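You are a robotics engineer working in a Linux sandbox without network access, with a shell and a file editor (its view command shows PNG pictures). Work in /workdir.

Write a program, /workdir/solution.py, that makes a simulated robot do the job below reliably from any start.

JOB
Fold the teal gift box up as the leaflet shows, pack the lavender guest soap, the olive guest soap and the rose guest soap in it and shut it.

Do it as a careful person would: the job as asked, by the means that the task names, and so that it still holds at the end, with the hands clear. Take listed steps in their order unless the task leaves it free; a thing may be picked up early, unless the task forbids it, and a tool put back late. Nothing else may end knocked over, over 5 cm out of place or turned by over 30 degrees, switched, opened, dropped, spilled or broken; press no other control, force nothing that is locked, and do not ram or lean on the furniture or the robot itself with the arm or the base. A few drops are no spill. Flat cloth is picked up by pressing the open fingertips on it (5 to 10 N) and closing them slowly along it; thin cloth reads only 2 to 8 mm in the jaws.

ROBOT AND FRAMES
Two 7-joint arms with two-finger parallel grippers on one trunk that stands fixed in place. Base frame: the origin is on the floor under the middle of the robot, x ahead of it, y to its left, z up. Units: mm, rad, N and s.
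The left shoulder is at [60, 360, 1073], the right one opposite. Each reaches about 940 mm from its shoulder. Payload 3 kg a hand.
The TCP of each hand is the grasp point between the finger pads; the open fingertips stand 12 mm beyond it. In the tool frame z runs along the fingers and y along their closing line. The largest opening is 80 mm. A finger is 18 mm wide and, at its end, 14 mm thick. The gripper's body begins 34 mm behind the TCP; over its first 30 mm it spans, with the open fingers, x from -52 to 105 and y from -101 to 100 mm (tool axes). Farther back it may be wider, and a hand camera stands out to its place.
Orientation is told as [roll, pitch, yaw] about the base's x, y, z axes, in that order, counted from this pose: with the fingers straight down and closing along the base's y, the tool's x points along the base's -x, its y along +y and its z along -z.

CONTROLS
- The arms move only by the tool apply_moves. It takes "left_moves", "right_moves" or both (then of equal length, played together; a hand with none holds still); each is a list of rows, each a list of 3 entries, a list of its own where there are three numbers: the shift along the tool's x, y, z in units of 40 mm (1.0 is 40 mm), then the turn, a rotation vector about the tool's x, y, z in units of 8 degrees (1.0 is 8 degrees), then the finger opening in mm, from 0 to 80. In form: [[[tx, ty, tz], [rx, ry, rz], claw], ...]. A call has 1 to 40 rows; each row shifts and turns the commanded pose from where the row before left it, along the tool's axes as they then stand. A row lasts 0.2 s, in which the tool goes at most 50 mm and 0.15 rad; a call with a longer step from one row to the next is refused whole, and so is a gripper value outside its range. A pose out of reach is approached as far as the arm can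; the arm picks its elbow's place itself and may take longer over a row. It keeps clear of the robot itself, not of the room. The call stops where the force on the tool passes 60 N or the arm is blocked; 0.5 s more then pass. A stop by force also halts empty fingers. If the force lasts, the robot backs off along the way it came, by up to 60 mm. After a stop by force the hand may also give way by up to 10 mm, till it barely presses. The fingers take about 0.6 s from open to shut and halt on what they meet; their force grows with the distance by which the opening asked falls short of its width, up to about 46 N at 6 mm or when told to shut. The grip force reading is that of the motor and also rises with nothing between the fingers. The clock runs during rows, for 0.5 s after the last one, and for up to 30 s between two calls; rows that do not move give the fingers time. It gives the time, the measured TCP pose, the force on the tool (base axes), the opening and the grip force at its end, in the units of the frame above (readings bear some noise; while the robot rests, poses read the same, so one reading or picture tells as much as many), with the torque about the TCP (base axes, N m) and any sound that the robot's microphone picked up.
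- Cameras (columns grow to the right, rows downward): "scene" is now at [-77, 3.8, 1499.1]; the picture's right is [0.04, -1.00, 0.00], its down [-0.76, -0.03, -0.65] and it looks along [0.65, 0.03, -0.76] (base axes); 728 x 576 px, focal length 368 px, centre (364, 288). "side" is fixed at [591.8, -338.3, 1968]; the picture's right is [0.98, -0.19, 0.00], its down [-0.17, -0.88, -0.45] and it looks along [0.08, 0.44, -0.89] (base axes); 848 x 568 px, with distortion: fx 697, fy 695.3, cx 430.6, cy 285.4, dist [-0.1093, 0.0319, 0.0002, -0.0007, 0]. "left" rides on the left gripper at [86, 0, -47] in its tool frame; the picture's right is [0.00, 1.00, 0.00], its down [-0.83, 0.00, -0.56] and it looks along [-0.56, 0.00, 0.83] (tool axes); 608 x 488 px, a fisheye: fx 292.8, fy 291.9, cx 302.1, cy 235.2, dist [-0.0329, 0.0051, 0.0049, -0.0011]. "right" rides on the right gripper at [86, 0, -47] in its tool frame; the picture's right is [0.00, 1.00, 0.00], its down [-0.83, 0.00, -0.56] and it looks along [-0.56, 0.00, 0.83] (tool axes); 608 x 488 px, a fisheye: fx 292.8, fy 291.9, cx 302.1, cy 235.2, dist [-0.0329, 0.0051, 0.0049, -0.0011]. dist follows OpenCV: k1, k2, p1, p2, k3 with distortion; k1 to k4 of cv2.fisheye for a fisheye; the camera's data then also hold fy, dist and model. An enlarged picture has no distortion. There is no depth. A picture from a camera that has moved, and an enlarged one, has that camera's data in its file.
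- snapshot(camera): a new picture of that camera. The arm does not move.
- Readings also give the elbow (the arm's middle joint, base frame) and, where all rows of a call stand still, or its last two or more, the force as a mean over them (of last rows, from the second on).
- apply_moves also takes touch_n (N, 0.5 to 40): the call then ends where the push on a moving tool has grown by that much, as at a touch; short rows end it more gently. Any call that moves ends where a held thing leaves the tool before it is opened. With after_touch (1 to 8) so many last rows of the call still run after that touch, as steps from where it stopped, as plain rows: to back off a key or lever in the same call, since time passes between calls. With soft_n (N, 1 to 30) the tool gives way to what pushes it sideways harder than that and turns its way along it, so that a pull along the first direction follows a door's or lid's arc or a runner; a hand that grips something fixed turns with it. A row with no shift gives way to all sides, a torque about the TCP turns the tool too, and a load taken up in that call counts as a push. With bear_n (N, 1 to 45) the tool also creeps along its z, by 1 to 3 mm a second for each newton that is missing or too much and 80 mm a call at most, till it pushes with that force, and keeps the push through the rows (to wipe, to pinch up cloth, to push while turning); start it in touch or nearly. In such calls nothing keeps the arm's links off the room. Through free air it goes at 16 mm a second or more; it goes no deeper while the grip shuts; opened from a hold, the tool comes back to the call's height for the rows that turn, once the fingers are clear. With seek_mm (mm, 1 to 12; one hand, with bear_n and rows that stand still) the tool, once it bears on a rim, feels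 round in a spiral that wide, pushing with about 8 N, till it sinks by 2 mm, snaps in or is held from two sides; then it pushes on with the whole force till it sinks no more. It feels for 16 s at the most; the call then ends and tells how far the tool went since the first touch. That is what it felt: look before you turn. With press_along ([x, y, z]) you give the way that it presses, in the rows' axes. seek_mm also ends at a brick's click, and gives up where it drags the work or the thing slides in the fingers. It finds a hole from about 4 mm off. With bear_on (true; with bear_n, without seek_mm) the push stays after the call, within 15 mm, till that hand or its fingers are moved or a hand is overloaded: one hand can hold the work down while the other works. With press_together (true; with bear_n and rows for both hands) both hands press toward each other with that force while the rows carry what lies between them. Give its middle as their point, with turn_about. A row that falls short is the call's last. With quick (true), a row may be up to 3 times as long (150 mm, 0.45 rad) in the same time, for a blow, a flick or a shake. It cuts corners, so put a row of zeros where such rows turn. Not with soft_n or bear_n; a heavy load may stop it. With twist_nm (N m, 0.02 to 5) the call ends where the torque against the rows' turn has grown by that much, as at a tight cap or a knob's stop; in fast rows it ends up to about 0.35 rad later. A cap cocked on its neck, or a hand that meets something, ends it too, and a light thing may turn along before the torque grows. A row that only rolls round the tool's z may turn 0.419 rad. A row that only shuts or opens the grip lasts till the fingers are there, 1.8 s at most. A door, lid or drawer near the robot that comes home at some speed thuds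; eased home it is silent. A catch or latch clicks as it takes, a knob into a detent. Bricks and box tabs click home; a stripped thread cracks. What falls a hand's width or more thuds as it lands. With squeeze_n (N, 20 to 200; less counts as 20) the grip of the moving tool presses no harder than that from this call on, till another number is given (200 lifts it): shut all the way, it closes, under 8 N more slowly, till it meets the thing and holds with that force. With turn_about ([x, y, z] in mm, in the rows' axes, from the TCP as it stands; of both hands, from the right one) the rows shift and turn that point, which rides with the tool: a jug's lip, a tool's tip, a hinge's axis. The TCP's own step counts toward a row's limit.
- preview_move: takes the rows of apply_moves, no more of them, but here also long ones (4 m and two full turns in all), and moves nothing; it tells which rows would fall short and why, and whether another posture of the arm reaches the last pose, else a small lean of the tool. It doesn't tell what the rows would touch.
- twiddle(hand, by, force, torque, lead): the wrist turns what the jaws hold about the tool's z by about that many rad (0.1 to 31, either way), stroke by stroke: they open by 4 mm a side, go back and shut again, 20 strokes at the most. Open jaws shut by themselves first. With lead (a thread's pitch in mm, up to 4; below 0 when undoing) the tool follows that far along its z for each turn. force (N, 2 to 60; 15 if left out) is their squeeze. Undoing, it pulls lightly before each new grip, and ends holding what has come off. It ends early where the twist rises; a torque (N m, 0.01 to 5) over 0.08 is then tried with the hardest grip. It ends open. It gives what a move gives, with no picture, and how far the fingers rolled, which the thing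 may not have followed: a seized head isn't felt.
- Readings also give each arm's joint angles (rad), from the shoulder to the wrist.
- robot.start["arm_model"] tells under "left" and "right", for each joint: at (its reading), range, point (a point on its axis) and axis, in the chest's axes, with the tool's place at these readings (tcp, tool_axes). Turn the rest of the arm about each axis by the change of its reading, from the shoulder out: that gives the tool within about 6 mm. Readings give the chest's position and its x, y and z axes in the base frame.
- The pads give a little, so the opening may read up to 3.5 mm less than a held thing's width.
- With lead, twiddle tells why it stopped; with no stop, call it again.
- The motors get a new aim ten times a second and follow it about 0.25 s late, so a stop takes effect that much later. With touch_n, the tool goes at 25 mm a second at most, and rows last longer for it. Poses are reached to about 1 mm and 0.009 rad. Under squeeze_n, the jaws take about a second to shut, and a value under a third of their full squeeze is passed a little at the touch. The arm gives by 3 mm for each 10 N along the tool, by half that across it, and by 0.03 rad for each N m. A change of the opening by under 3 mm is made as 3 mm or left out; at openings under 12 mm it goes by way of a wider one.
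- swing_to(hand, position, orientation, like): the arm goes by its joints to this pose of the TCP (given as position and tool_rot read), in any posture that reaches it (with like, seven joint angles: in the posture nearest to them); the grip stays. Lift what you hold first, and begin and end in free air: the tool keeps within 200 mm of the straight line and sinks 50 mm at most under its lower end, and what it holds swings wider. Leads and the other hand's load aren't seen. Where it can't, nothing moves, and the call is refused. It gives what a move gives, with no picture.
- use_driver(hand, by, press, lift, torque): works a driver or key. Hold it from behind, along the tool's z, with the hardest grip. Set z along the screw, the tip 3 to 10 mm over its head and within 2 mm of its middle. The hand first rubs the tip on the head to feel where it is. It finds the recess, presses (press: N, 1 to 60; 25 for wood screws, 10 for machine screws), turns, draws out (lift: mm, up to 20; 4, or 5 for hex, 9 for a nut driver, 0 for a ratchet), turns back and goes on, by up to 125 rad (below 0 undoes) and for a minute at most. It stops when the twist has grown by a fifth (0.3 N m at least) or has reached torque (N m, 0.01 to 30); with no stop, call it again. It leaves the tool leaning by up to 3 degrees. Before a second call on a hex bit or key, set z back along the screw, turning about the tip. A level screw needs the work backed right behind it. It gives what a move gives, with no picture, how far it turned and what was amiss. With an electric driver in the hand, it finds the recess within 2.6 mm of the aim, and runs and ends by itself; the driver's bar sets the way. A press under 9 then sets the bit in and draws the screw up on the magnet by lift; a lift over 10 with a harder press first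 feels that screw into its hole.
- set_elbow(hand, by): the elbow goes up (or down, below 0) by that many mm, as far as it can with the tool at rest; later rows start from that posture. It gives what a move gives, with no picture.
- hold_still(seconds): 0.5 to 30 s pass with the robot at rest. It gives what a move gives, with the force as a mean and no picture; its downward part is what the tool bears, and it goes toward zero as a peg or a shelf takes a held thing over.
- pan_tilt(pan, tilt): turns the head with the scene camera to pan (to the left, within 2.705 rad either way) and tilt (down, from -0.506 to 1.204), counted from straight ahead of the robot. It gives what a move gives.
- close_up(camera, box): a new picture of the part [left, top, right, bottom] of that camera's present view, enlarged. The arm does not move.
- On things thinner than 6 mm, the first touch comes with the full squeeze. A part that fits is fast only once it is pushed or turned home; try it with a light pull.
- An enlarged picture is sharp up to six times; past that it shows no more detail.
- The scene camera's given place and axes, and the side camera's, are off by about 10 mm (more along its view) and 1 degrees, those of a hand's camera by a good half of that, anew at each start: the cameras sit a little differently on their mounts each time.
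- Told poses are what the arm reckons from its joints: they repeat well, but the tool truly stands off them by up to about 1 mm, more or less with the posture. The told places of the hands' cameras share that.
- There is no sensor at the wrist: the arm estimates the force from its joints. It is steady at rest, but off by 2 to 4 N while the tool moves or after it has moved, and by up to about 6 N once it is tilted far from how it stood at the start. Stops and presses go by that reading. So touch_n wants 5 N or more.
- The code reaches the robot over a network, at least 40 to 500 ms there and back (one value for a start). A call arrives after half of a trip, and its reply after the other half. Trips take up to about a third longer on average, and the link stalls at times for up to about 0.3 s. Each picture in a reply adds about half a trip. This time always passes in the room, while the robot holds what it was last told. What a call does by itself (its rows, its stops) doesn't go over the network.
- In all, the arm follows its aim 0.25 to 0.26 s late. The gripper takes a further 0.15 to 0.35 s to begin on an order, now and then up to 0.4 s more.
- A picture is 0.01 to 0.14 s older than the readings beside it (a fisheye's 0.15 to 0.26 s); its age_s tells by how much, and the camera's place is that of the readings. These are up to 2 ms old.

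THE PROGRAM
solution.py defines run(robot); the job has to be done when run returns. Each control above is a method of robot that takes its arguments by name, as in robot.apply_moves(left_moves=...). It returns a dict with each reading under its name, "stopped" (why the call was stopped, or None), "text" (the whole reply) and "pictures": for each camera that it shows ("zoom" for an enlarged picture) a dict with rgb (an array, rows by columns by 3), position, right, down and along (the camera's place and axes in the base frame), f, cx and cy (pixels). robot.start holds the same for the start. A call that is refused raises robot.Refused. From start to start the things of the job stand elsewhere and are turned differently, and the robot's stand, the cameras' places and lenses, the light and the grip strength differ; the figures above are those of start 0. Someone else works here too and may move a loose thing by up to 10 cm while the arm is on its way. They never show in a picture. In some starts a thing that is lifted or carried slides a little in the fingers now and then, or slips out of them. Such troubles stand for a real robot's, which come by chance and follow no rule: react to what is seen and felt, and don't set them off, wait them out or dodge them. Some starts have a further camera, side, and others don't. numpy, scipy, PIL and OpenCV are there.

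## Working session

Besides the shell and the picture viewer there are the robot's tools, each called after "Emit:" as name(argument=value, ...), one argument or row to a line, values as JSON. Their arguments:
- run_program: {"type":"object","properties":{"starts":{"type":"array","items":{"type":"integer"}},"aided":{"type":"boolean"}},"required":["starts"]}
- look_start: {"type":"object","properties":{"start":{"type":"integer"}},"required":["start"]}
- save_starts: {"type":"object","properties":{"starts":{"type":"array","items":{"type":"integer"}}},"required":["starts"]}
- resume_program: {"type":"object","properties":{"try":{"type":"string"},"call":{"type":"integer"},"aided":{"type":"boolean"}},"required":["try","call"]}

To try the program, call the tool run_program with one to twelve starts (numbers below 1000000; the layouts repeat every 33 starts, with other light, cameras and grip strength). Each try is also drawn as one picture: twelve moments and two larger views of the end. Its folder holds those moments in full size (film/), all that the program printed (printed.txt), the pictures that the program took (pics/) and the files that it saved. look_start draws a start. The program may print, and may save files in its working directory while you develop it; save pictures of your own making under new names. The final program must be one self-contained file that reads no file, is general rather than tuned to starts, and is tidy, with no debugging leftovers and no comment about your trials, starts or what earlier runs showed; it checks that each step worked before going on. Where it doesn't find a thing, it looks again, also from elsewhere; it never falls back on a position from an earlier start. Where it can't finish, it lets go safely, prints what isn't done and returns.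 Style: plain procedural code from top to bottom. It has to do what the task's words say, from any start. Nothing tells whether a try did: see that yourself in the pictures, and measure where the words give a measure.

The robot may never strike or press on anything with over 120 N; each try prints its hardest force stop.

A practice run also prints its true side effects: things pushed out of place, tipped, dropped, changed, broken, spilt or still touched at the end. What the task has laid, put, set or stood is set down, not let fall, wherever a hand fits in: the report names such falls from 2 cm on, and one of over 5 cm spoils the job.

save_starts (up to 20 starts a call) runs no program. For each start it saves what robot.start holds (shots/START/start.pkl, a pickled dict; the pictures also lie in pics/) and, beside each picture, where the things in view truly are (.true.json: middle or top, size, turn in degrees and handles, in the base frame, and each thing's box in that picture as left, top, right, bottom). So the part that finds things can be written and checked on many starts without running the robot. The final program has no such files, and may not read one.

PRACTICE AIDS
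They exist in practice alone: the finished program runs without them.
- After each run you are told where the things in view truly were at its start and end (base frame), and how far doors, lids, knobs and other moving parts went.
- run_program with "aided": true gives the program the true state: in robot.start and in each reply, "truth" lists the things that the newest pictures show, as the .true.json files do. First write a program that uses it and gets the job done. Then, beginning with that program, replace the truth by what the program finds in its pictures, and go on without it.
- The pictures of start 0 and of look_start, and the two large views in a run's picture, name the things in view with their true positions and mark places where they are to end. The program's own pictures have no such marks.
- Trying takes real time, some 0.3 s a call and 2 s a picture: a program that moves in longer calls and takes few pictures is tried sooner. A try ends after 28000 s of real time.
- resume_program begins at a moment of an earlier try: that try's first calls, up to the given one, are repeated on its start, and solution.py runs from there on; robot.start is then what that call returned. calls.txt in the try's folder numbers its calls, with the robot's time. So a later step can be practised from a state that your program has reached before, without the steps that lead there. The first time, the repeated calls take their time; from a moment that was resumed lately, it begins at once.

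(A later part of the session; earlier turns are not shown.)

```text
truly, at the start (base frame, mm): teal gift box middle [691.0, 135.0, 743.0], turned -40.0 degrees; lavender guest soap middle [661.0, -167.0, 762.0], turned 60.0 degrees; teal gift box inside top [692.0, 136.0, 744.0], turned -40.0 degrees; olive guest soap middle [600.0, -128.0, 762.0], turned 57.0 degrees; rose guest soap middle [540.0, -89.0, 762.0], turned 54.0 degrees; hand towel middle [591.0, -427.0, 1174.0], its own corners [[470.0, -423.0, 1046.0], [708.0, -445.0, 1048.0], [707.0, -421.0, 1056.0], [474.0, -412.0, 1057.0]], 6% lying open; teal gift box left side middle [598.0, 213.0, 743.0], turned to 0.0 degrees (shut 90.0, open 0.0); teal gift box left back ear middle [654.0, 278.0, 743.0], turned to 0.0 degrees (shut 90.0, open 0.0); soap drying board middle [600.0, -128.0, 746.0], turned 57.0 degrees; teal gift box left front ear middle [542.0, 146.0, 743.0], turned to -0.0 degrees (shut 90.0, open 0.0); teal gift box left lid wing middle [716.0, 335.0, 743.0], turned to 0.0 degrees (shut 90.0, open 0.0); teal gift box back wall middle [746.0, 201.0, 743.0], turned to -0.0 degrees (shut 90.0, open 0.0); teal gift box front wall middle [635.0, 70.0, 743.0], turned to -0.0 degrees (shut 90.0, open 0.0); teal gift box inner wall middle [600.0, 28.0, 743.0], turned to -0.0 degrees (shut 90.0, open 0.0); teal gift box lid middle [798.0, 262.0, 743.0], turned to -0.0 degrees (shut 90.0, open 0.0); teal gift box wall top middle [618.0, 49.0, 743.0], turned to -0.0 degrees (shut 90.0, open 0.0)
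truly, at the end (base frame, mm): teal gift box middle [571.0, 134.0, 743.0], turned 0.0 degrees; lavender guest soap middle [611.0, 141.0, 755.0], turned 89.0 degrees; teal gift box inside top [571.0, 136.0, 744.0], turned 0.0 degrees; olive guest soap middle [568.0, 142.0, 755.0], turned -91.0 degrees; rose guest soap middle [526.0, 143.0, 755.0], turned -91.0 degrees; hand towel middle [591.0, -427.0, 1174.0], its own corners [[470.0, -423.0, 1046.0], [708.0, -445.0, 1048.0], [707.0, -421.0, 1056.0], [474.0, -412.0, 1057.0]], 6% lying open; teal gift box left back ear middle [501.0, 193.0, 767.0], turned to 89.4 degrees (shut 90.0, open 0.0)
truly, parts that move: teal gift box left side turns from 90 (shut) to 0 (open) degrees: 0 at the start, 0 to 131.9 on the way, 89.8 at the end; teal gift box left back ear turns from 90 (shut) to 0 (open) degrees: 0 at the start, 0 to 149.1 on the way, 89.4 at the end; teal gift box left front ear turns from 90 (shut) to 0 (open) degrees: -0 at the start, -0 to 128.2 on the way, 89.6 at the end; teal gift box left lid wing turns from 90 (shut) to 0 (open) degrees: 0 at the start, 0 to 170 on the way, 99.3 at the end; teal gift box back wall turns from 90 (shut) to 0 (open) degrees: -0 at the start, -0.6 to 90.5 on the way, 87.7 at the end; teal gift box front wall turns from 90 (shut) to 0 (open) degrees: -0 at the start, -0 to 90.5 on the way, 89.4 at the end; teal gift box inner wall turns from 90 (shut) to 0 (open) degrees: -0 at the start, -1.2 to 114.4 on the way, 87.5 at the end; teal gift box lid turns from 90 (shut) to 0 (open) degrees: -0 at the start, -0.4 to 95.6 on the way, 95.6 at the end
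The box is folded, packed and shut.

start 1019: the program ran to its end; ended at 1232 s after 598 calls; force stops 0; side effects: none; picture: runs/091_start1019/film.png
truly, at the start (base frame, mm): teal gift box middle [603.0, 430.0, 734.0], turned 48.0 degrees; lavender guest soap middle [666.0, 162.0, 753.0], turned -152.0 degrees; teal gift box inside top [602.0, 431.0, 735.0], turned 48.0 degrees; olive guest soap middle [696.0, 96.0, 753.0], turned -155.0 degrees; rose guest soap middle [726.0, 31.0, 753.0], turned -158.0 degrees; hand towel middle [689.0, -209.0, 1165.0], its own corners [[573.0, -243.0, 1037.0], [806.0, -190.0, 1039.0], [798.0, -168.0, 1047.0], [573.0, -232.0, 1048.0]], 6% lying open; teal gift box left back ear middle [459.0, 398.0, 734.0], turned to 0.0 degrees (shut 90.0, open 0.0); teal gift box left lid wing middle [404.0, 462.0, 734.0], turned to 0.0 degrees (shut 90.0, open 0.0); soap drying board middle [696.0, 96.0, 737.0], turned -155.0 degrees; teal gift box left side middle [522.0, 341.0, 734.0], turned to 0.0 degrees (shut 90.0, open 0.0); teal gift box back wall middle [539.0, 488.0, 734.0], turned to -0.0 degrees (shut 90.0, open 0.0); teal gift box left front ear middle [587.0, 282.0, 734.0], turned to -0.0 degrees (shut 90.0, open 0.0); teal gift box lid middle [480.0, 542.0, 734.0], turned to -0.0 degrees (shut 90.0, open 0.0); teal gift box lid flap middle [423.0, 593.0, 734.0], turned to 0.0 degrees (shut 90.0, open 0.0); teal gift box front wall middle [666.0, 373.0, 734.0], turned to -0.0 degrees (shut 90.0, open 0.0); teal gift box wall top middle [687.0, 354.0, 734.0], turned to -0.0 degrees (shut 90.0, open 0.0)
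truly, at the end (base frame, mm): teal gift box middle [484.0, 233.0, 734.0], turned 14.0 degrees; lavender guest soap middle [520.0, 249.0, 746.0], turned -77.0 degrees; teal gift box inside top [483.0, 234.0, 735.0], turned 14.0 degrees; olive guest soap middle [477.0, 236.0, 746.0], turned -76.0 degrees; rose guest soap middle [440.0, 229.0, 746.0], turned -76.0 degrees; hand towel middle [689.0, -209.0, 1165.0], its own corners [[573.0, -243.0, 1037.0], [806.0, -190.0, 1039.0], [798.0, -168.0, 1047.0], [573.0, -232.0, 1048.0]], 6% lying open; teal gift box left back ear middle [402.0, 273.0, 758.0], turned to 89.4 degrees (shut 90.0, open 0.0); teal gift box back wall middle [469.0, 293.0, 758.0], turned to 87.6 degrees (shut 90.0, open 0.0); teal gift box lid middle [482.0, 239.0, 779.0], turned to 95.7 degrees (shut 90.0, open 0.0); teal gift box right back ear middle [537.0, 306.0, 758.0], turned to 89.4 degrees (shut 90.0, open 0.0); teal gift box left lid wing middle [396.0, 216.0, 761.0], turned to 99.2 degrees (shut 90.0, open 0.0); teal gift box left side middle [390.0, 209.0, 758.0], turned to 89.8 degrees (shut 90.0, open 0.0); teal gift box right lid wing middle [569.0, 259.0, 761.0], turned to 99.3 degrees (shut 90.0, open 0.0); teal gift box wall top middle [498.0, 176.0, 782.0], turned to 91.3 degrees (shut 90.0, open 0.0); teal gift box right side middle [578.0, 256.0, 758.0], turned to 89.8 degrees (shut 90.0, open 0.0); teal gift box left front ear middle [432.0, 160.0, 758.0], turned to 89.6 degrees (shut 90.0, open 0.0)
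truly, parts that move: teal gift box left back ear turns from 90 (shut) to 0 (open) degrees: 0 at the start, 0 to 148 on the way, 89.4 at the end; teal gift box left lid wing turns from 90 (shut) to 0 (open) degrees: 0 at the start, -0.1 to 170.3 on the way, 99.2 at the end; teal gift box left side turns from 90 (shut) to 0 (open) degrees: 0 at the start, 0 to 132.3 on the way, 89.8 at the end; teal gift box back wall turns from 90 (shut) to 0 (open) degrees: -0 at the start, -0.6 to 90.5 on the way, 87.6 at the end; teal gift box left front ear turns from 90 (shut) to 0 (open) degrees: -0 at the start, -0 to 127.1 on the way, 89.6 at the end; teal gift box lid turns from 90 (shut) to 0 (open) degrees: -0 at the start, -0.3 to 95.7 on the way, 95.7 at the end; teal gift box lid flap turns from 90 (shut) to 0 (open) degrees: 0 at the start, 0 to 114.2 on the way, 83.9 at the end; teal gift box front wall turns from 90 (shut) to 0 (open) degrees: -0 at the start, -0 to 90.5 on the way, 89.4 at the end
pack_soap: the fingers did not get the olive soap
The box is folded, packed and shut.

start 1020: the program ran to its end; ended at 1074 s after 487 calls; force stops 0; side effects: none; picture: runs/091_start1020/film.png
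truly, at the start (base frame, mm): teal gift box middle [602.0, -52.0, 737.0], turned -124.0 degrees; lavender guest soap middle [432.0, -271.0, 756.0], turned -123.0 degrees; teal gift box inside top [604.0, -53.0, 739.0], turned -124.0 degrees; olive guest soap middle [491.0, -314.0, 756.0], turned -126.0 degrees; rose guest soap middle [549.0, -356.0, 756.0], turned -129.0 degrees; teal gift box inner wall middle [487.0, 27.0, 737.0], turned to -0.0 degrees (shut 90.0, open 0.0); teal gift box wall top middle [509.0, 12.0, 737.0], turned to -0.0 degrees (shut 90.0, open 0.0); hand towel middle [455.0, -639.0, 1168.0], its own corners [[335.0, -620.0, 1040.0], [568.0, -671.0, 1042.0], [571.0, -648.0, 1050.0], [341.0, -610.0, 1052.0]], 6% lying open; teal gift box front wall middle [532.0, -4.0, 737.0], turned to -0.0 degrees (shut 90.0, open 0.0); teal gift box left front ear middle [598.0, 96.0, 737.0], turned to -0.0 degrees (shut 90.0, open 0.0); soap drying board middle [491.0, -314.0, 741.0], turned -126.0 degrees; teal gift box right front ear middle [462.0, -102.0, 737.0], turned to -0.0 degrees (shut 90.0, open 0.0); teal gift box left side middle [671.0, 47.0, 737.0], turned to 0.0 degrees (shut 90.0, open 0.0); teal gift box right side middle [534.0, -152.0, 737.0], turned to 0.0 degrees (shut 90.0, open 0.0); teal gift box right lid wing middle [680.0, -238.0, 737.0], turned to 0.0 degrees (shut 90.0, open 0.0); teal gift box back wall middle [673.0, -101.0, 737.0], turned to -0.0 degrees (shut 90.0, open 0.0)
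truly, at the end (base frame, mm): teal gift box middle [597.0, -55.0, 737.0], turned -6.0 degrees; lavender guest soap middle [641.0, -52.0, 749.0], turned -95.0 degrees; teal gift box inside top [598.0, -54.0, 739.0], turned -6.0 degrees; olive guest soap middle [599.0, -49.0, 749.0], turned -97.0 degrees; rose guest soap middle [558.0, -44.0, 749.0], turned 83.0 degrees; hand towel middle [455.0, -639.0, 1168.0], its own corners [[335.0, -620.0, 1040.0], [568.0, -671.0, 1042.0], [571.0, -648.0, 1050.0], [341.0, -610.0, 1052.0]], 6% lying open; soap drying board middle [491.0, -314.0, 741.0], turned -126.0 degrees; teal gift box left front ear middle [525.0, -107.0, 761.0], turned to 89.6 degrees (shut 90.0, open 0.0); teal gift box wall top middle [592.0, -114.0, 785.0], turned to 91.8 degrees (shut 90.0, open 0.0); teal gift box left side middle [501.0, -46.0, 761.0], turned to 89.6 degrees (shut 90.0, open 0.0); teal gift box left lid wing middle [509.0, -42.0, 765.0], turned to 98.5 degrees (shut 90.0, open 0.0)
truly, parts that move: teal gift box inner wall turns from 90 (shut) to 0 (open) degrees: -0 at the start, -0.3 to 109.1 on the way, 87.3 at the end; teal gift box wall top turns from 90 (shut) to 0 (open) degrees: -0 at the start, -0.1 to 96.8 on the way, 91.8 at the end; teal gift box front wall turns from 90 (shut) to 0 (open) degrees: -0 at the start, -0 to 94.8 on the way, 89.4 at the end; teal gift box left front ear turns from 90 (shut) to 0 (open) degrees: -0 at the start, -0 to 130.9 on the way, 89.6 at the end; teal gift box right front ear turns from 90 (shut) to 0 (open) degrees: -0 at the start, -0 to 131.1 on the way, 89.6 at the end; teal gift box left side turns from 90 (shut) to 0 (open) degrees: 0 at the start, 0 to 133 on the way, 89.6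 at the end; teal gift box right side turns from 90 (shut) to 0 (open) degrees: 0 at the start, 0 to 132.9 on the way, 89.6 at the end; teal gift box right lid wing turns from 90 (shut) to 0 (open) degrees: 0 at the start, 0 to 170.1 on the way, 98.7 at the end
The box is folded, packed and shut.

start 1021: the program ran to its end; ended at 984 s after 479 calls; force stops 0; side effects: none; picture: runs/091_start1021/film.png
truly, at the start (base frame, mm): teal gift box middle [480.0, 136.0, 746.0], turned -99.0 degrees; lavender guest soap middle [604.0, -171.0, 765.0], turned 110.0 degrees; teal gift box inside top [482.0, 136.0, 747.0], turned -99.0 degrees; olive guest soap middle [535.0, -192.0, 765.0], turned 107.0 degrees; rose guest soap middle [466.0, -213.0, 765.0], turned 104.0 degrees; hand towel middle [527.0, -481.0, 1177.0], its own corners [[406.0, -482.0, 1049.0], [644.0, -493.0, 1051.0], [643.0, -470.0, 1059.0], [409.0, -471.0, 1060.0]], 6% lying open; teal gift box left back ear middle [583.0, 242.0, 746.0], turned to 0.0 degrees (shut 90.0, open 0.0); soap drying board middle [535.0, -192.0, 749.0], turned 107.0 degrees; teal gift box left lid wing middle [664.0, 218.0, 746.0], turned to 0.0 degrees (shut 90.0, open 0.0); teal gift box left side middle [499.0, 256.0, 746.0], turned to 0.0 degrees (shut 90.0, open 0.0); teal gift box back wall middle [565.0, 123.0, 746.0], turned to -0.0 degrees (shut 90.0, open 0.0); teal gift box lid middle [644.0, 110.0, 746.0], turned to -0.0 degrees (shut 90.0, open 0.0); teal gift box lid flap middle [719.0, 99.0, 746.0], turned to 0.0 degrees (shut 90.0, open 0.0); teal gift box left front ear middle [412.0, 269.0, 746.0], turned to -0.0 degrees (shut 90.0, open 0.0); teal gift box right lid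 wing middle [630.0, 2.0, 746.0], turned to 0.0 degrees (shut 90.0, open 0.0); teal gift box front wall middle [395.0, 150.0, 746.0], turned to -0.0 degrees (shut 90.0, open 0.0)
truly, at the end (base frame, mm): teal gift box middle [542.0, 91.0, 746.0], turned 5.0 degrees; lavender guest soap middle [582.0, 101.0, 758.0], turned 93.0 degrees; teal gift box inside top [542.0, 93.0, 747.0], turned 5.0 degrees; olive guest soap middle [539.0, 99.0, 758.0], turned 93.0 degrees; rose guest soap middle [498.0, 96.0, 758.0], turned 93.0 degrees; hand towel middle [527.0, -481.0, 1177.0], its own corners [[407.0, -483.0, 1049.0], [644.0, -494.0, 1051.0], [642.0, -470.0, 1059.0], [410.0, -471.0, 1060.0]], 6% lying open; soap drying board middle [535.0, -192.0, 749.0], turned 107.0 degrees
truly, parts that move: teal gift box left back ear turns from 90 (shut) to 0 (open) degrees: 0 at the start, 0 to 149.4 on the way, 89.4 at the end; teal gift box left lid wing turns from 90 (shut) to 0 (open) degrees: 0 at the start, 0 to 169.9 on the way, 99.1 at the end; teal gift box left side turns from 90 (shut) to 0 (open) degrees: 0 at the start, 0 to 133.3 on the way, 89.8 at the end; teal gift box back wall turns from 90 (shut) to 0 (open) degrees: -0 at the start, -0.7 to 90.5 on the way, 87.6 at the end; teal gift box lid turns from 90 (shut) to 0 (open) degrees: -0 at the start, -0.6 to 95.6 on the way, 95.6 at the end; teal gift box lid flap turns from 90 (shut) to 0 (open) degrees: 0 at the start, 0 to 115.7 on the way, 84.1 at the end; teal gift box left front ear turns from 90 (shut) to 0 (open) degrees: -0 at the start, -0 to 128.6 on the way, 89.6 at the end; teal gift box right lid wing turns from 90 (shut) to 0 (open) degrees: 0 at the start, 0 to 170.1 on the way, 99.1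 at the end
The box is folded, packed and shut.

start 1022: the program ran to its end; ended at 1090 s after 518 calls; force stops 0; side effects: none; picture: runs/091_start1022/film.png
truly, at the start (base frame, mm): teal gift box middle [677.0, 38.0, 737.0], turned -9.0 degrees; lavender guest soap middle [615.0, -229.0, 756.0], turned 158.0 degrees; teal gift box inside top [678.0, 39.0, 738.0], turned -9.0 degrees; olive guest soap middle [584.0, -294.0, 756.0], turned 155.0 degrees; rose guest soap middle [553.0, -359.0, 756.0], turned 152.0 degrees; teal gift box left back ear middle [571.0, 140.0, 737.0], turned to 0.0 degrees (shut 90.0, open 0.0); soap drying board middle [584.0, -294.0, 740.0], turned 155.0 degrees; teal gift box left lid wing middle [595.0, 221.0, 737.0], turned to 0.0 degrees (shut 90.0, open 0.0); teal gift box left side middle [558.0, 56.0, 737.0], turned to 0.0 degrees (shut 90.0, open 0.0); hand towel middle [529.0, -573.0, 1168.0], its own corners [[410.0, -553.0, 1040.0], [643.0, -607.0, 1042.0], [645.0, -584.0, 1050.0], [415.0, -543.0, 1051.0]], 6% lying open; teal gift box back wall middle [691.0, 122.0, 737.0], turned to -0.0 degrees (shut 90.0, open 0.0); teal gift box lid middle [703.0, 202.0, 737.0], turned to -0.0 degrees (shut 90.0, open 0.0); teal gift box left front ear middle [545.0, -30.0, 737.0], turned to -0.0 degrees (shut 90.0, open 0.0); teal gift box lid flap middle [715.0, 277.0, 737.0], turned to 0.0 degrees (shut 90.0, open 0.0); teal gift box front wall middle [664.0, -47.0, 737.0], turned to -0.0 degrees (shut 90.0, open 0.0); teal gift box wall top middle [660.0, -74.0, 737.0], turned to -0.0 degrees (shut 90.0, open 0.0)
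truly, at the end (base frame, mm): teal gift box middle [642.0, 5.0, 737.0], turned -5.0 degrees; lavender guest soap middle [683.0, 7.0, 749.0], turned 84.0 degrees; teal gift box inside top [642.0, 6.0, 738.0], turned -5.0 degrees; olive guest soap middle [641.0, 12.0, 749.0], turned 84.0 degrees; rose guest soap middle [599.0, 16.0, 749.0], turned 84.0 degrees; hand towel middle [529.0, -573.0, 1168.0], its own corners [[410.0, -553.0, 1040.0], [643.0, -607.0, 1042.0], [645.0, -584.0, 1050.0], [415.0, -543.0, 1051.0]], 6% lying open; soap drying board middle [584.0, -294.0, 740.0], turned 155.0 degrees
truly, parts that move: teal gift box left back ear turns from 90 (shut) to 0 (open) degrees: 0 at the start, 0 to 149.9 on the way, 89.5 at the end; teal gift box left lid wing turns from 90 (shut) to 0 (open) degrees: 0 at the start, 0 to 170.5 on the way, 99.6 at the end; teal gift box left side turns from 90 (shut) to 0 (open) degrees: 0 at the start, 0 to 132.3 on the way, 89.8 at the end; teal gift box back wall turns from 90 (shut) to 0 (open) degrees: -0 at the start, -0.5 to 90.5 on the way, 87.6 at the end; teal gift box lid turns from 90 (shut) to 0 (open) degrees: -0 at the start, -0.3 to 95.4 on the way, 95.4 at the end; teal gift box left front ear turns from 90 (shut) to 0 (open) degrees: -0 at the start, -0 to 128.9 on the way, 89.6 at the end; teal gift box lid flap turns from 90 (shut) to 0 (open) degrees: 0 at the start, 0 to 113.5 on the way, 84.2 at the end; teal gift box front wall turns from 90 (shut) to 0 (open) degrees: -0 at the start, -0 to 90.6 on the way, 89.4 at the end
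The box is folded, packed and shut.

start 1023: the program ran to its end; ended at 1290 s after 567 calls; force stops 0; side effects: none; picture: runs/091_start1023/film.png
truly, at the start (base frame, mm): teal gift box middle [627.0, 319.0, 744.0], turned -25.0 degrees; lavender guest soap middle [842.0, -42.0, 763.0], turned 80.0 degrees; teal gift box inside top [627.0, 320.0, 746.0], turned -25.0 degrees; olive guest soap middle [772.0, -26.0, 763.0], turned 77.0 degrees; rose guest soap middle [702.0, -10.0, 763.0], turned 74.0 degrees; teal gift box left side middle [518.0, 370.0, 744.0], turned to 0.0 degrees (shut 90.0, open 0.0); teal gift box left front ear middle [480.0, 291.0, 744.0], turned to -0.0 degrees (shut 90.0, open 0.0); teal gift box left back ear middle [555.0, 447.0, 744.0], turned to 0.0 degrees (shut 90.0, open 0.0); teal gift box front wall middle [590.0, 241.0, 744.0], turned to -0.0 degrees (shut 90.0, open 0.0); teal gift box wall top middle [578.0, 216.0, 744.0], turned to -0.0 degrees (shut 90.0, open 0.0); teal gift box back wall middle [664.0, 396.0, 744.0], turned to -0.0 degrees (shut 90.0, open 0.0); teal gift box inner wall middle [567.0, 192.0, 744.0], turned to -0.0 degrees (shut 90.0, open 0.0); teal gift box left lid wing middle [600.0, 518.0, 744.0], turned to 0.0 degrees (shut 90.0, open 0.0); teal gift box lid middle [698.0, 469.0, 744.0], turned to -0.0 degrees (shut 90.0, open 0.0); teal gift box right side middle [736.0, 267.0, 744.0], turned to 0.0 degrees (shut 90.0, open 0.0); teal gift box right front ear middle [698.0, 188.0, 744.0], turned to -0.0 degrees (shut 90.0, open 0.0)
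truly, at the end (base frame, mm): teal gift box middle [580.0, 145.0, 744.0], turned 5.0 degrees; lavender guest soap middle [618.0, 158.0, 756.0], turned -87.0 degrees; teal gift box inside top [580.0, 147.0, 746.0], turned 5.0 degrees; olive guest soap middle [575.0, 153.0, 756.0], turned -87.0 degrees; rose guest soap middle [534.0, 152.0, 756.0], turned -86.0 degrees; teal gift box left back ear middle [505.0, 198.0, 768.0], turned to 89.5 degrees (shut 90.0, open 0.0); hand towel middle [774.0, -368.0, 1175.0], its own corners [[656.0, -394.0, 1047.0], [892.0, -356.0, 1049.0], [885.0, -334.0, 1057.0], [657.0, -382.0, 1059.0]], 6% lying open
truly, parts that move: teal gift box left side turns from 90 (shut) to 0 (open) degrees: 0 at the start, 0 to 133.5 on the way, 89.5 at the end; teal gift box left front ear turns from 90 (shut) to 0 (open) degrees: -0 at the start, -0 to 131.3 on the way, 89.6 at the end; teal gift box left back ear turns from 90 (shut) to 0 (open) degrees: 0 at the start, 0 to 148.2 on the way, 89.5 at the end; teal gift box front wall turns from 90 (shut) to 0 (open) degrees: -0 at the start, -1.2 to 95.3 on the way, 89.4 at the end; teal gift box wall top turns from 90 (shut) to 0 (open) degrees: -0 at the start, -1 to 90.8 on the way, 89.9 at the end; teal gift box back wall turns from 90 (shut) to 0 (open) degrees: -0 at the start, -0.6 to 90.5 on the way, 89.3 at the end; teal gift box inner wall turns from 90 (shut) to 0 (open) degrees: -0 at the start, -0.8 to 119.3 on the way, 89.2 at the end; teal gift box left lid wing turns from 90 (shut) to 0 (open) degrees: 0 at the start, 0 to 171.1 on the way, 100.2 at the end
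pack_soap: the fingers did not get the olive soap
The box is folded, packed and shut.
```

```bash
cd /workdir && ls runs/091_start1012 runs/091_start1012/film && ls runs/091_start1012/pics | tail -n 6 && python - <<'F'
import glob, cv2, numpy as np
ims=[]
for d in sorted(glob.glob('runs/091_*')):
    f=sorted(glob.glob(d+'/pics/*.png')+glob.glob(d+'/pics/*.jpg'))[-1]
    im=cv2.imread(f); im=cv2.resize(im,(460,400)); cv2.putText(im,d[-4:],(8,28),0,0.9,(0,0,255),2); ims.append(im)
cv2.imwrite('pics/a.png',np.vstack([np.hstack(ims[i:i+4]) for i in range(0,12,4)]))
F
```

```text
runs/091_start1012:
calls.txt
film
film.png
pics
printed.txt
solution.py

runs/091_start1012/film:
00_0s.png
01_41s.png
02_91s.png
03_132s.png
04_188s.png
05_270s.png
06_423s.png
07_590s.png
08_727s.png
09_855s.png
10_1055s.png
11_1219s.png
560_zoom.json
560_zoom.png
590_zoom.json
590_zoom.png
600_zoom.json
600_zoom.png
```

View /workdir/runs/091_start1021/film.png

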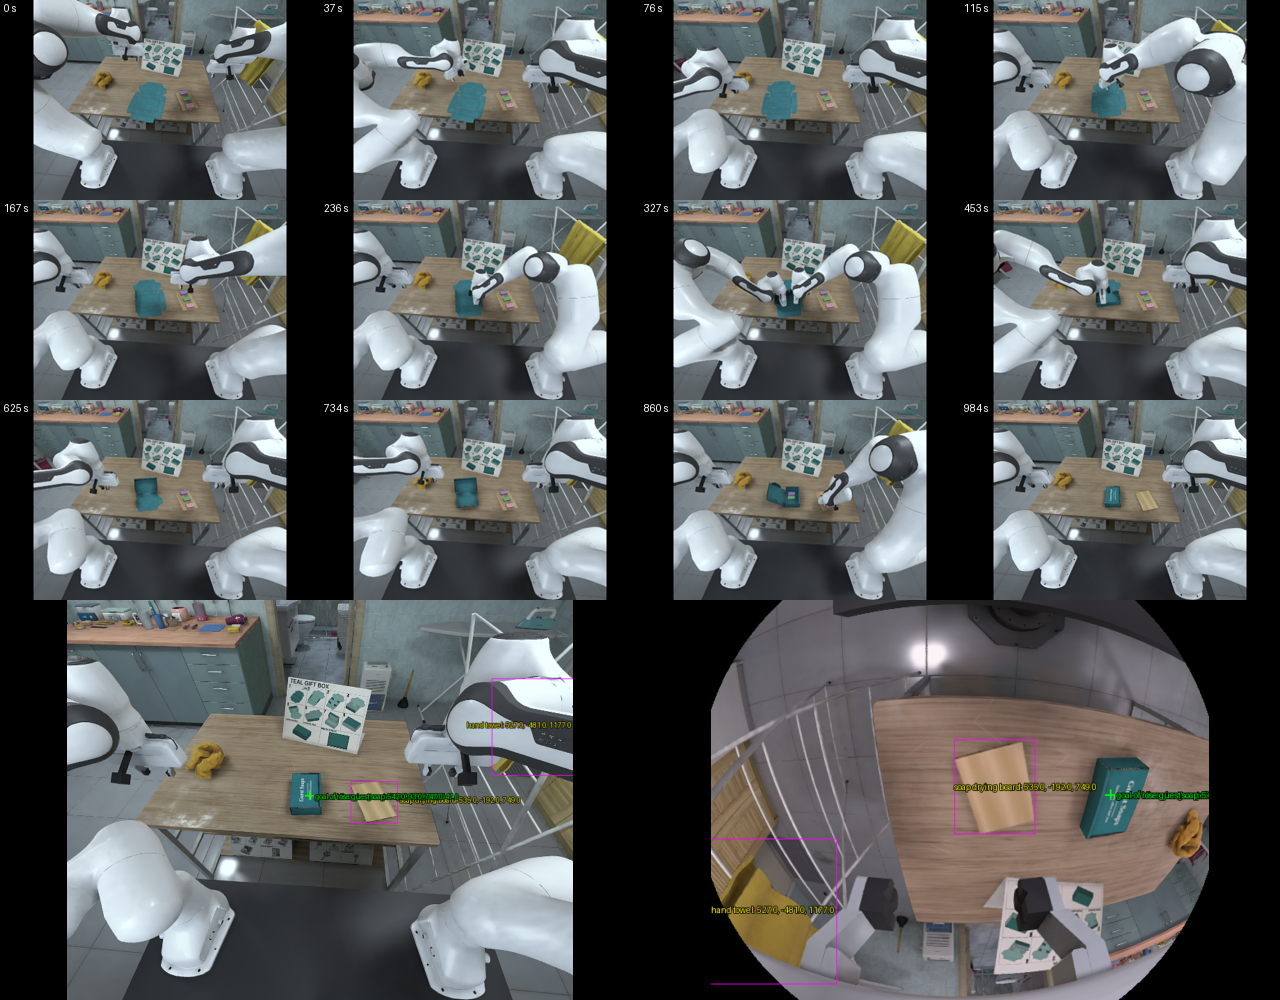

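View /workdir/pics/a.png

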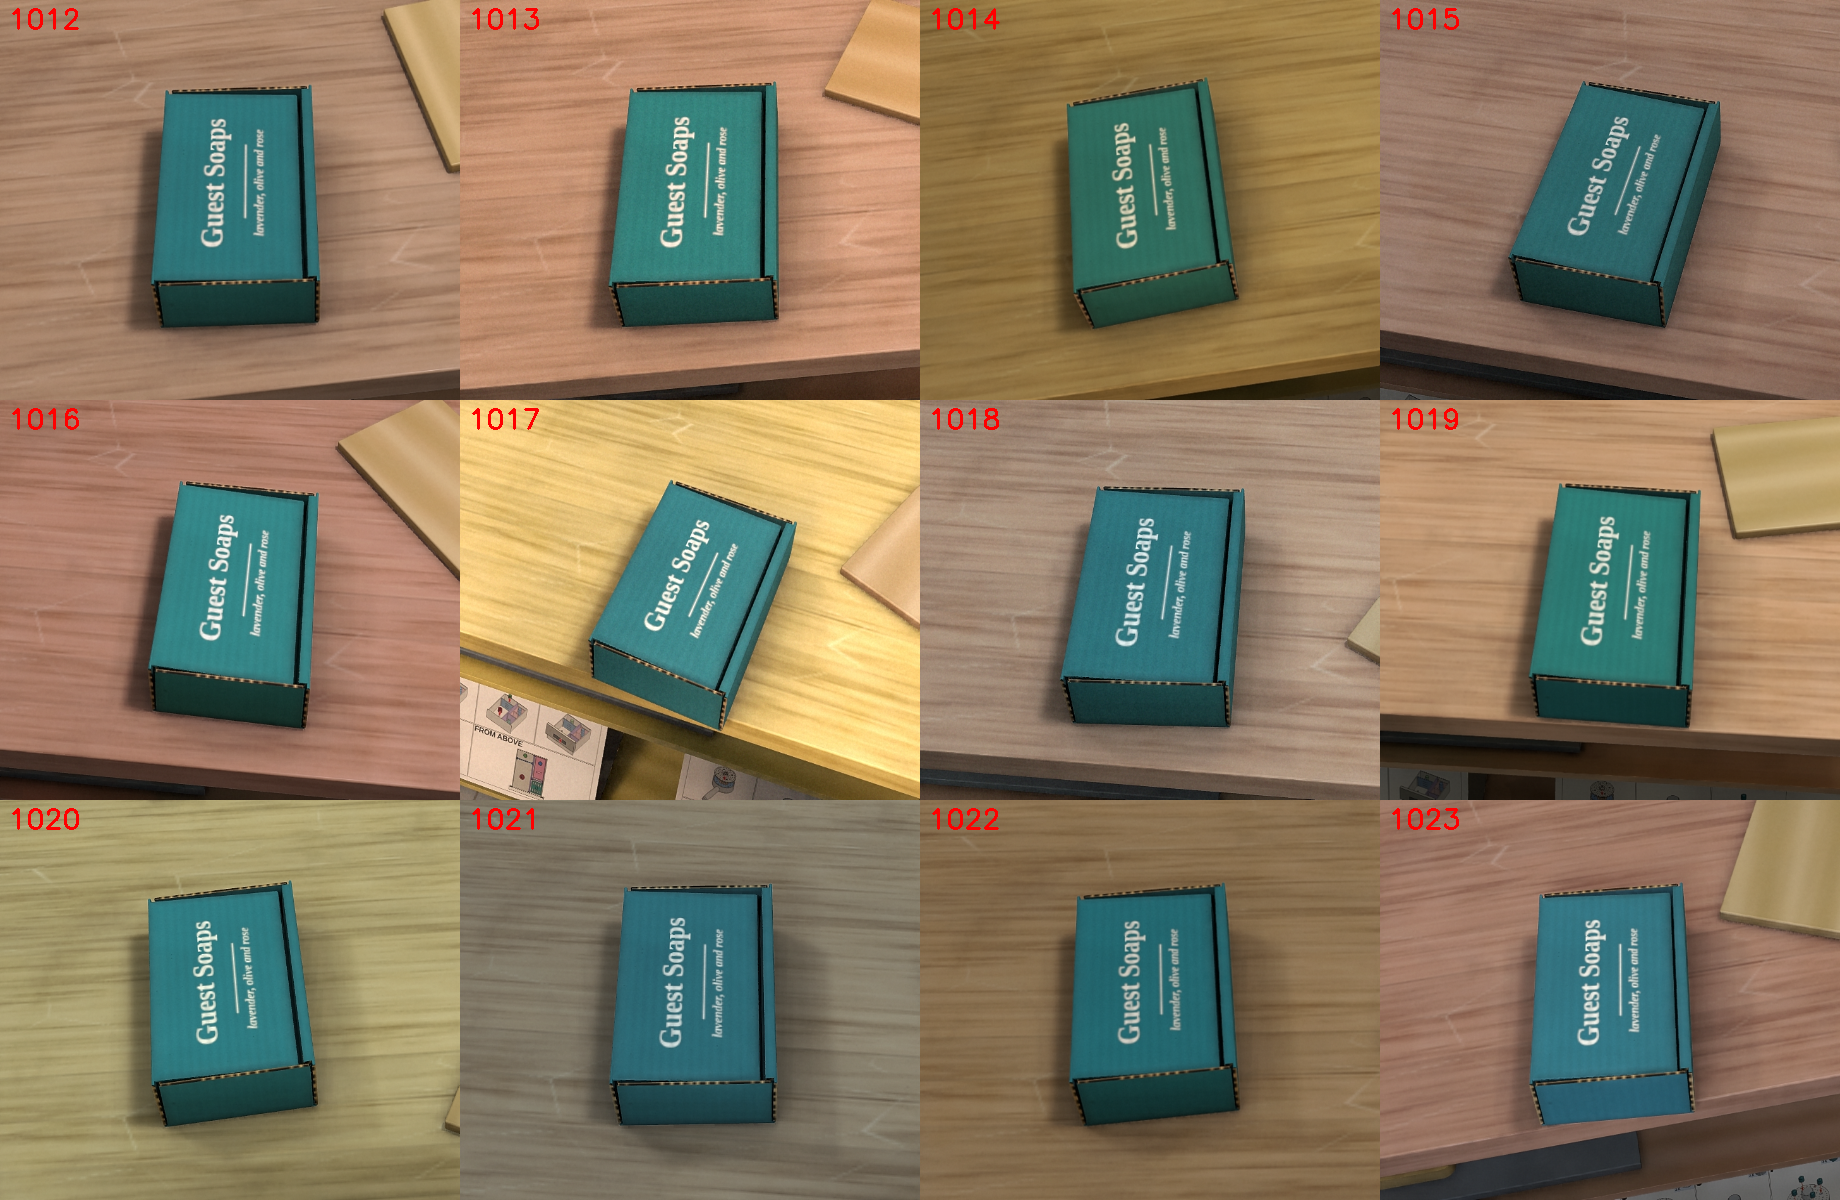

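```bash
cd /workdir && ls; for r in $(ls runs | cut -d_ -f1 | sort -u); do f=$(ls -d runs/${r}_* | head -n1)/solution.py; [ -f $f ] && echo "$r $(grep -A8 'def fold_wing' $f | grep -E 'fold_panel|fold_flap\(|crease' | head -n1 | tr -s ' ')"; done | uniq -f1
```

```text
b.sh
dev
f.sh
l.sh
pics
r.sh
rf.sh
runs
shots
solution.py
src
src_bak_045
src_bak_052
src_bak_055
src_bak_059
src_bak_060
src_bak_061
src_bak_062
src_bak_064
src_bak_072
src_bak_074
src_bak_078
src_bak_080
src_bak_090
start0
tools_truth.py
x.sh
002 
037  fold_panel(hand, (side * 92, 189, 0), 90 - 90 * side, 40, (90, 90), 0, 170, 5)
038  fold_panel(hand, name, (side * 92, 189, 0), 90 - 90 * side, 40, (90, 90), 0, 170, 5)
089  fold_panel(hand, name, (side * 92, 189, 0), 90 - 90 * side, 40, (90, 90), 7, 170, 5)
```

Emit:
run_program(
  starts=[1024,1025,1026,1027,1028,1029,1030,1031,1032,1033,1034,1035],
  aided=false,
)

```text
start 1024: the program ran to its end; ended at 1469 s after 580 calls; force stops 0; side effects: none; picture: runs/092_start1024/film.png
truly, at the start (base frame, mm): teal gift box middle [531.0, 290.0, 748.0], turned -78.0 degrees; lavender guest soap middle [476.0, -48.0, 767.0], turned -125.0 degrees; teal gift box inside top [532.0, 291.0, 749.0], turned -78.0 degrees; olive guest soap middle [533.0, -92.0, 767.0], turned -128.0 degrees; rose guest soap middle [589.0, -136.0, 767.0], turned -131.0 degrees; hand towel middle [634.0, -366.0, 1179.0], its own corners [[516.0, -393.0, 1051.0], [751.0, -354.0, 1053.0], [745.0, -332.0, 1061.0], [517.0, -382.0, 1062.0]], 6% lying open; soap drying board middle [533.0, -92.0, 751.0], turned -128.0 degrees; teal gift box left side middle [505.0, 408.0, 748.0], turned to 0.0 degrees (shut 90.0, open 0.0); teal gift box left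 back ear middle [588.0, 426.0, 748.0], turned to 0.0 degrees (shut 90.0, open 0.0); teal gift box back wall middle [614.0, 309.0, 748.0], turned to -0.0 degrees (shut 90.0, open 0.0); teal gift box left front ear middle [419.0, 389.0, 748.0], turned to -0.0 degrees (shut 90.0, open 0.0); teal gift box front wall middle [447.0, 272.0, 748.0], turned to -0.0 degrees (shut 90.0, open 0.0); teal gift box wall top middle [420.0, 266.0, 748.0], turned to -0.0 degrees (shut 90.0, open 0.0); teal gift box left lid wing middle [672.0, 433.0, 748.0], turned to 0.0 degrees (shut 90.0, open 0.0); teal gift box lid middle [693.0, 326.0, 748.0], turned to -0.0 degrees (shut 90.0, open 0.0); teal gift box inner wall middle [394.0, 260.0, 748.0], turned to -0.0 degrees (shut 90.0, open 0.0)
truly, at the end (base frame, mm): teal gift box middle [461.0, 203.0, 748.0], turned 10.0 degrees; lavender guest soap middle [500.0, 217.0, 760.0], turned 99.0 degrees; teal gift box inside top [461.0, 205.0, 749.0], turned 10.0 degrees; olive guest soap middle [457.0, 210.0, 760.0], turned 99.0 degrees; rose guest soap middle [417.0, 204.0, 760.0], turned 99.0 degrees; hand towel middle [634.0, -366.0, 1179.0], its own corners [[516.0, -393.0, 1051.0], [751.0, -354.0, 1053.0], [745.0, -332.0, 1061.0], [517.0, -382.0, 1062.0]], 6% lying open; teal gift box left back ear middle [383.0, 249.0, 772.0], turned to 89.4 degrees (shut 90.0, open 0.0); teal gift box back wall middle [451.0, 265.0, 772.0], turned to 87.8 degrees (shut 90.0, open 0.0); teal gift box right back ear middle [520.0, 273.0, 772.0], turned to 89.4 degrees (shut 90.0, open 0.0); teal gift box lid middle [460.0, 210.0, 793.0], turned to 95.3 degrees (shut 90.0, open 0.0); teal gift box left lid wing middle [372.0, 193.0, 775.0], turned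 to 99.3 degrees (shut 90.0, open 0.0); teal gift box left side middle [366.0, 187.0, 772.0], turned to 89.7 degrees (shut 90.0, open 0.0); teal gift box right lid wing middle [548.0, 224.0, 775.0], turned to 98.6 degrees (shut 90.0, open 0.0); teal gift box right side middle [556.0, 220.0, 772.0], turned to 89.7 degrees (shut 90.0, open 0.0); teal gift box wall top middle [471.0, 146.0, 796.0], turned to 90.9 degrees (shut 90.0, open 0.0); soap drying board middle [533.0, -92.0, 751.0], turned -128.0 degrees
truly, parts that move: teal gift box left side turns from 90 (shut) to 0 (open) degrees: 0 at the start, 0 to 132.3 on the way, 89.7 at the end; teal gift box left back ear turns from 90 (shut) to 0 (open) degrees: 0 at the start, 0 to 148.5 on the way, 89.4 at the end; teal gift box back wall turns from 90 (shut) to 0 (open) degrees: -0 at the start, -0.6 to 90.5 on the way, 87.8 at the end; teal gift box left front ear turns from 90 (shut) to 0 (open) degrees: -0 at the start, -0 to 130.3 on the way, 89.6 at the end; teal gift box front wall turns from 90 (shut) to 0 (open) degrees: -0 at the start, -0 to 91 on the way, 89.4 at the end; teal gift box wall top turns from 90 (shut) to 0 (open) degrees: -0 at the start, -0 to 97.5 on the way, 90.9 at the end; teal gift box left lid wing turns from 90 (shut) to 0 (open) degrees: 0 at the start, 0 to 169.8 on the way, 99.3 at the end; teal gift box lid turns from 90 (shut) to 0 (open) degrees: -0 at the start, -0.3 to 95.3 on the way, 95.3 at the end
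roll_front: the fingers did not get the front wall
pack_soap: the fingers did not get the rose soap
The box is folded, packed and shut.

start 1025: the program ran to its end; ended at 1284 s after 594 calls; force stops 0; side effects: none; picture: runs/092_start1025/film.png
truly, at the start (base frame, mm): teal gift box middle [520.0, 352.0, 737.0], turned 23.0 degrees; lavender guest soap middle [825.0, 20.0, 756.0], turned 83.0 degrees; teal gift box inside top [519.0, 354.0, 738.0], turned 23.0 degrees; olive guest soap middle [755.0, 32.0, 756.0], turned 80.0 degrees; rose guest soap middle [684.0, 44.0, 756.0], turned 77.0 degrees; teal gift box back wall middle [486.0, 431.0, 737.0], turned to -0.0 degrees (shut 90.0, open 0.0); soap drying board middle [755.0, 32.0, 740.0], turned 80.0 degrees; hand towel middle [694.0, -288.0, 1168.0], its own corners [[577.0, -320.0, 1040.0], [810.0, -271.0, 1042.0], [803.0, -249.0, 1050.0], [577.0, -309.0, 1051.0]], 6% lying open; teal gift box lid middle [454.0, 505.0, 737.0], turned to -0.0 degrees (shut 90.0, open 0.0); teal gift box left back ear middle [375.0, 383.0, 737.0], turned to 0.0 degrees (shut 90.0, open 0.0); teal gift box right back ear middle [597.0, 478.0, 737.0], turned to 0.0 degrees (shut 90.0, open 0.0); teal gift box left side middle [409.0, 305.0, 737.0], turned to 0.0 degrees (shut 90.0, open 0.0); teal gift box left lid wing middle [352.0, 464.0, 737.0], turned to 0.0 degrees (shut 90.0, open 0.0); teal gift box right side middle [631.0, 400.0, 737.0], turned to 0.0 degrees (shut 90.0, open 0.0); teal gift box right lid wing middle [554.0, 551.0, 737.0], turned to 0.0 degrees (shut 90.0, open 0.0); teal gift box front wall middle [553.0, 273.0, 737.0], turned to -0.0 degrees (shut 90.0, open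 0.0)
truly, at the end (base frame, mm): teal gift box middle [512.0, 177.0, 737.0], turned 9.0 degrees; lavender guest soap middle [551.0, 189.0, 749.0], turned -80.0 degrees; teal gift box inside top [512.0, 179.0, 738.0], turned 9.0 degrees; olive guest soap middle [508.0, 183.0, 749.0], turned 99.0 degrees; rose guest soap middle [470.0, 177.0, 749.0], turned 98.0 degrees; hand towel middle [694.0, -288.0, 1168.0], its own corners [[577.0, -320.0, 1040.0], [810.0, -271.0, 1042.0], [803.0, -249.0, 1050.0], [577.0, -309.0, 1051.0]], 6% lying open; teal gift box left back ear middle [434.0, 223.0, 761.0], turned to 89.6 degrees (shut 90.0, open 0.0); teal gift box back wall middle [502.0, 238.0, 761.0], turned to 90.0 degrees (shut 90.0, open 0.0); teal gift box left lid wing middle [423.0, 165.0, 765.0], turned to 98.8 degrees (shut 90.0, open 0.0); teal gift box lid middle [511.0, 182.0, 782.0], turned to 92.8 degrees (shut 90.0, open 0.0); teal gift box right back ear middle [571.0, 246.0, 761.0], turned to 89.6 degrees (shut 90.0, open 0.0); teal gift box left side middle [417.0, 161.0, 761.0], turned to 89.5 degrees (shut 90.0, open 0.0)
truly, parts that move: teal gift box back wall turns from 90 (shut) to 0 (open) degrees: -0 at the start, -0.6 to 90.5 on the way, 90 at the end; teal gift box lid turns from 90 (shut) to 0 (open) degrees: -0 at the start, -0.4 to 92.8 on the way, 92.8 at the end; teal gift box left back ear turns from 90 (shut) to 0 (open) degrees: 0 at the start, 0 to 147.8 on the way, 89.6 at the end; teal gift box right back ear turns from 90 (shut) to 0 (open) degrees: 0 at the start, -0.2 to 151.3 on the way, 89.6 at the end; teal gift box left side turns from 90 (shut) to 0 (open) degrees: 0 at the start, 0 to 134 on the way, 89.5 at the end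; teal gift box left lid wing turns from 90 (shut) to 0 (open) degrees: 0 at the start, 0 to 168.4 on the way, 98.8 at the end; teal gift box right side turns from 90 (shut) to 0 (open) degrees: 0 at the start, 0 to 134.2 on the way, 89.5 at the end; teal gift box right lid wing turns from 90 (shut) to 0 (open) degrees: 0 at the start, 0 to 170.4 on the way, 100 at the end
The box is folded, packed and shut.

start 1026: the program ran to its end; ended at 1010 s after 470 calls; force stops 0; side effects: none; picture: runs/092_start1026/film.png
truly, at the start (base frame, mm): teal gift box middle [502.0, -53.0, 750.0], turned -85.0 degrees; lavender guest soap middle [590.0, -342.0, 769.0], turned 93.0 degrees; teal gift box inside top [504.0, -53.0, 751.0], turned -85.0 degrees; olive guest soap middle [518.0, -342.0, 769.0], turned 90.0 degrees; rose guest soap middle [446.0, -341.0, 769.0], turned 87.0 degrees; soap drying board middle [518.0, -342.0, 753.0], turned 90.0 degrees; teal gift box left back ear middle [577.0, 74.0, 750.0], turned to 0.0 degrees (shut 90.0, open 0.0); teal gift box left lid wing middle [662.0, 70.0, 750.0], turned to 0.0 degrees (shut 90.0, open 0.0); teal gift box back wall middle [588.0, -46.0, 750.0], turned to -0.0 degrees (shut 90.0, open 0.0); teal gift box left side middle [492.0, 68.0, 750.0], turned to 0.0 degrees (shut 90.0, open 0.0); teal gift box lid middle [668.0, -39.0, 750.0], turned to -0.0 degrees (shut 90.0, open 0.0); teal gift box right front ear middle [425.0, -180.0, 750.0], turned to -0.0 degrees (shut 90.0, open 0.0); hand towel middle [385.0, -671.0, 1181.0], its own corners [[267.0, -643.0, 1053.0], [496.0, -711.0, 1055.0], [500.0, -688.0, 1063.0], [273.0, -633.0, 1064.0]], 6% lying open; teal gift box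 right side middle [512.0, -173.0, 750.0], turned to 0.0 degrees (shut 90.0, open 0.0); teal gift box lid flap middle [744.0, -33.0, 750.0], turned to 0.0 degrees (shut 90.0, open 0.0); teal gift box left front ear middle [405.0, 60.0, 750.0], turned to -0.0 degrees (shut 90.0, open 0.0)
truly, at the end (base frame, mm): teal gift box middle [550.0, -76.0, 750.0], turned -6.0 degrees; lavender guest soap middle [592.0, -74.0, 762.0], turned 83.0 degrees; teal gift box inside top [550.0, -74.0, 751.0], turned -6.0 degrees; olive guest soap middle [551.0, -69.0, 762.0], turned 83.0 degrees; rose guest soap middle [511.0, -65.0, 762.0], turned 83.0 degrees; teal gift box left front ear middle [477.0, -127.0, 774.0], turned to 89.6 degrees (shut 90.0, open 0.0); teal gift box wall top middle [544.0, -134.0, 798.0], turned to 92.3 degrees (shut 90.0, open 0.0); hand towel middle [385.0, -671.0, 1181.0], its own corners [[267.0, -643.0, 1053.0], [496.0, -711.0, 1055.0], [500.0, -688.0, 1063.0], [273.0, -633.0, 1064.0]], 6% lying open; soap drying board middle [518.0, -342.0, 753.0], turned 90.0 degrees; teal gift box left side middle [454.0, -66.0, 774.0], turned to 89.8 degrees (shut 90.0, open 0.0); teal gift box left lid wing middle [461.0, -62.0, 777.0], turned to 97.9 degrees (shut 90.0, open 0.0); teal gift box front wall middle [543.0, -138.0, 774.0], turned to 89.4 degrees (shut 90.0, open 0.0); teal gift box inner wall middle [544.0, -131.0, 774.0], turned to 86.8 degrees (shut 90.0, open 0.0); teal gift box lid flap middle [545.0, -126.0, 772.0], turned to 84.0 degrees (shut 90.0, open 0.0); teal gift box lid middle [550.0, -69.0, 795.0], turned to 95.6 degrees (shut 90.0, open 0.0); teal gift box right front ear middle [611.0, -141.0, 774.0], turned to 89.6 degrees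 (shut 90.0, open 0.0)
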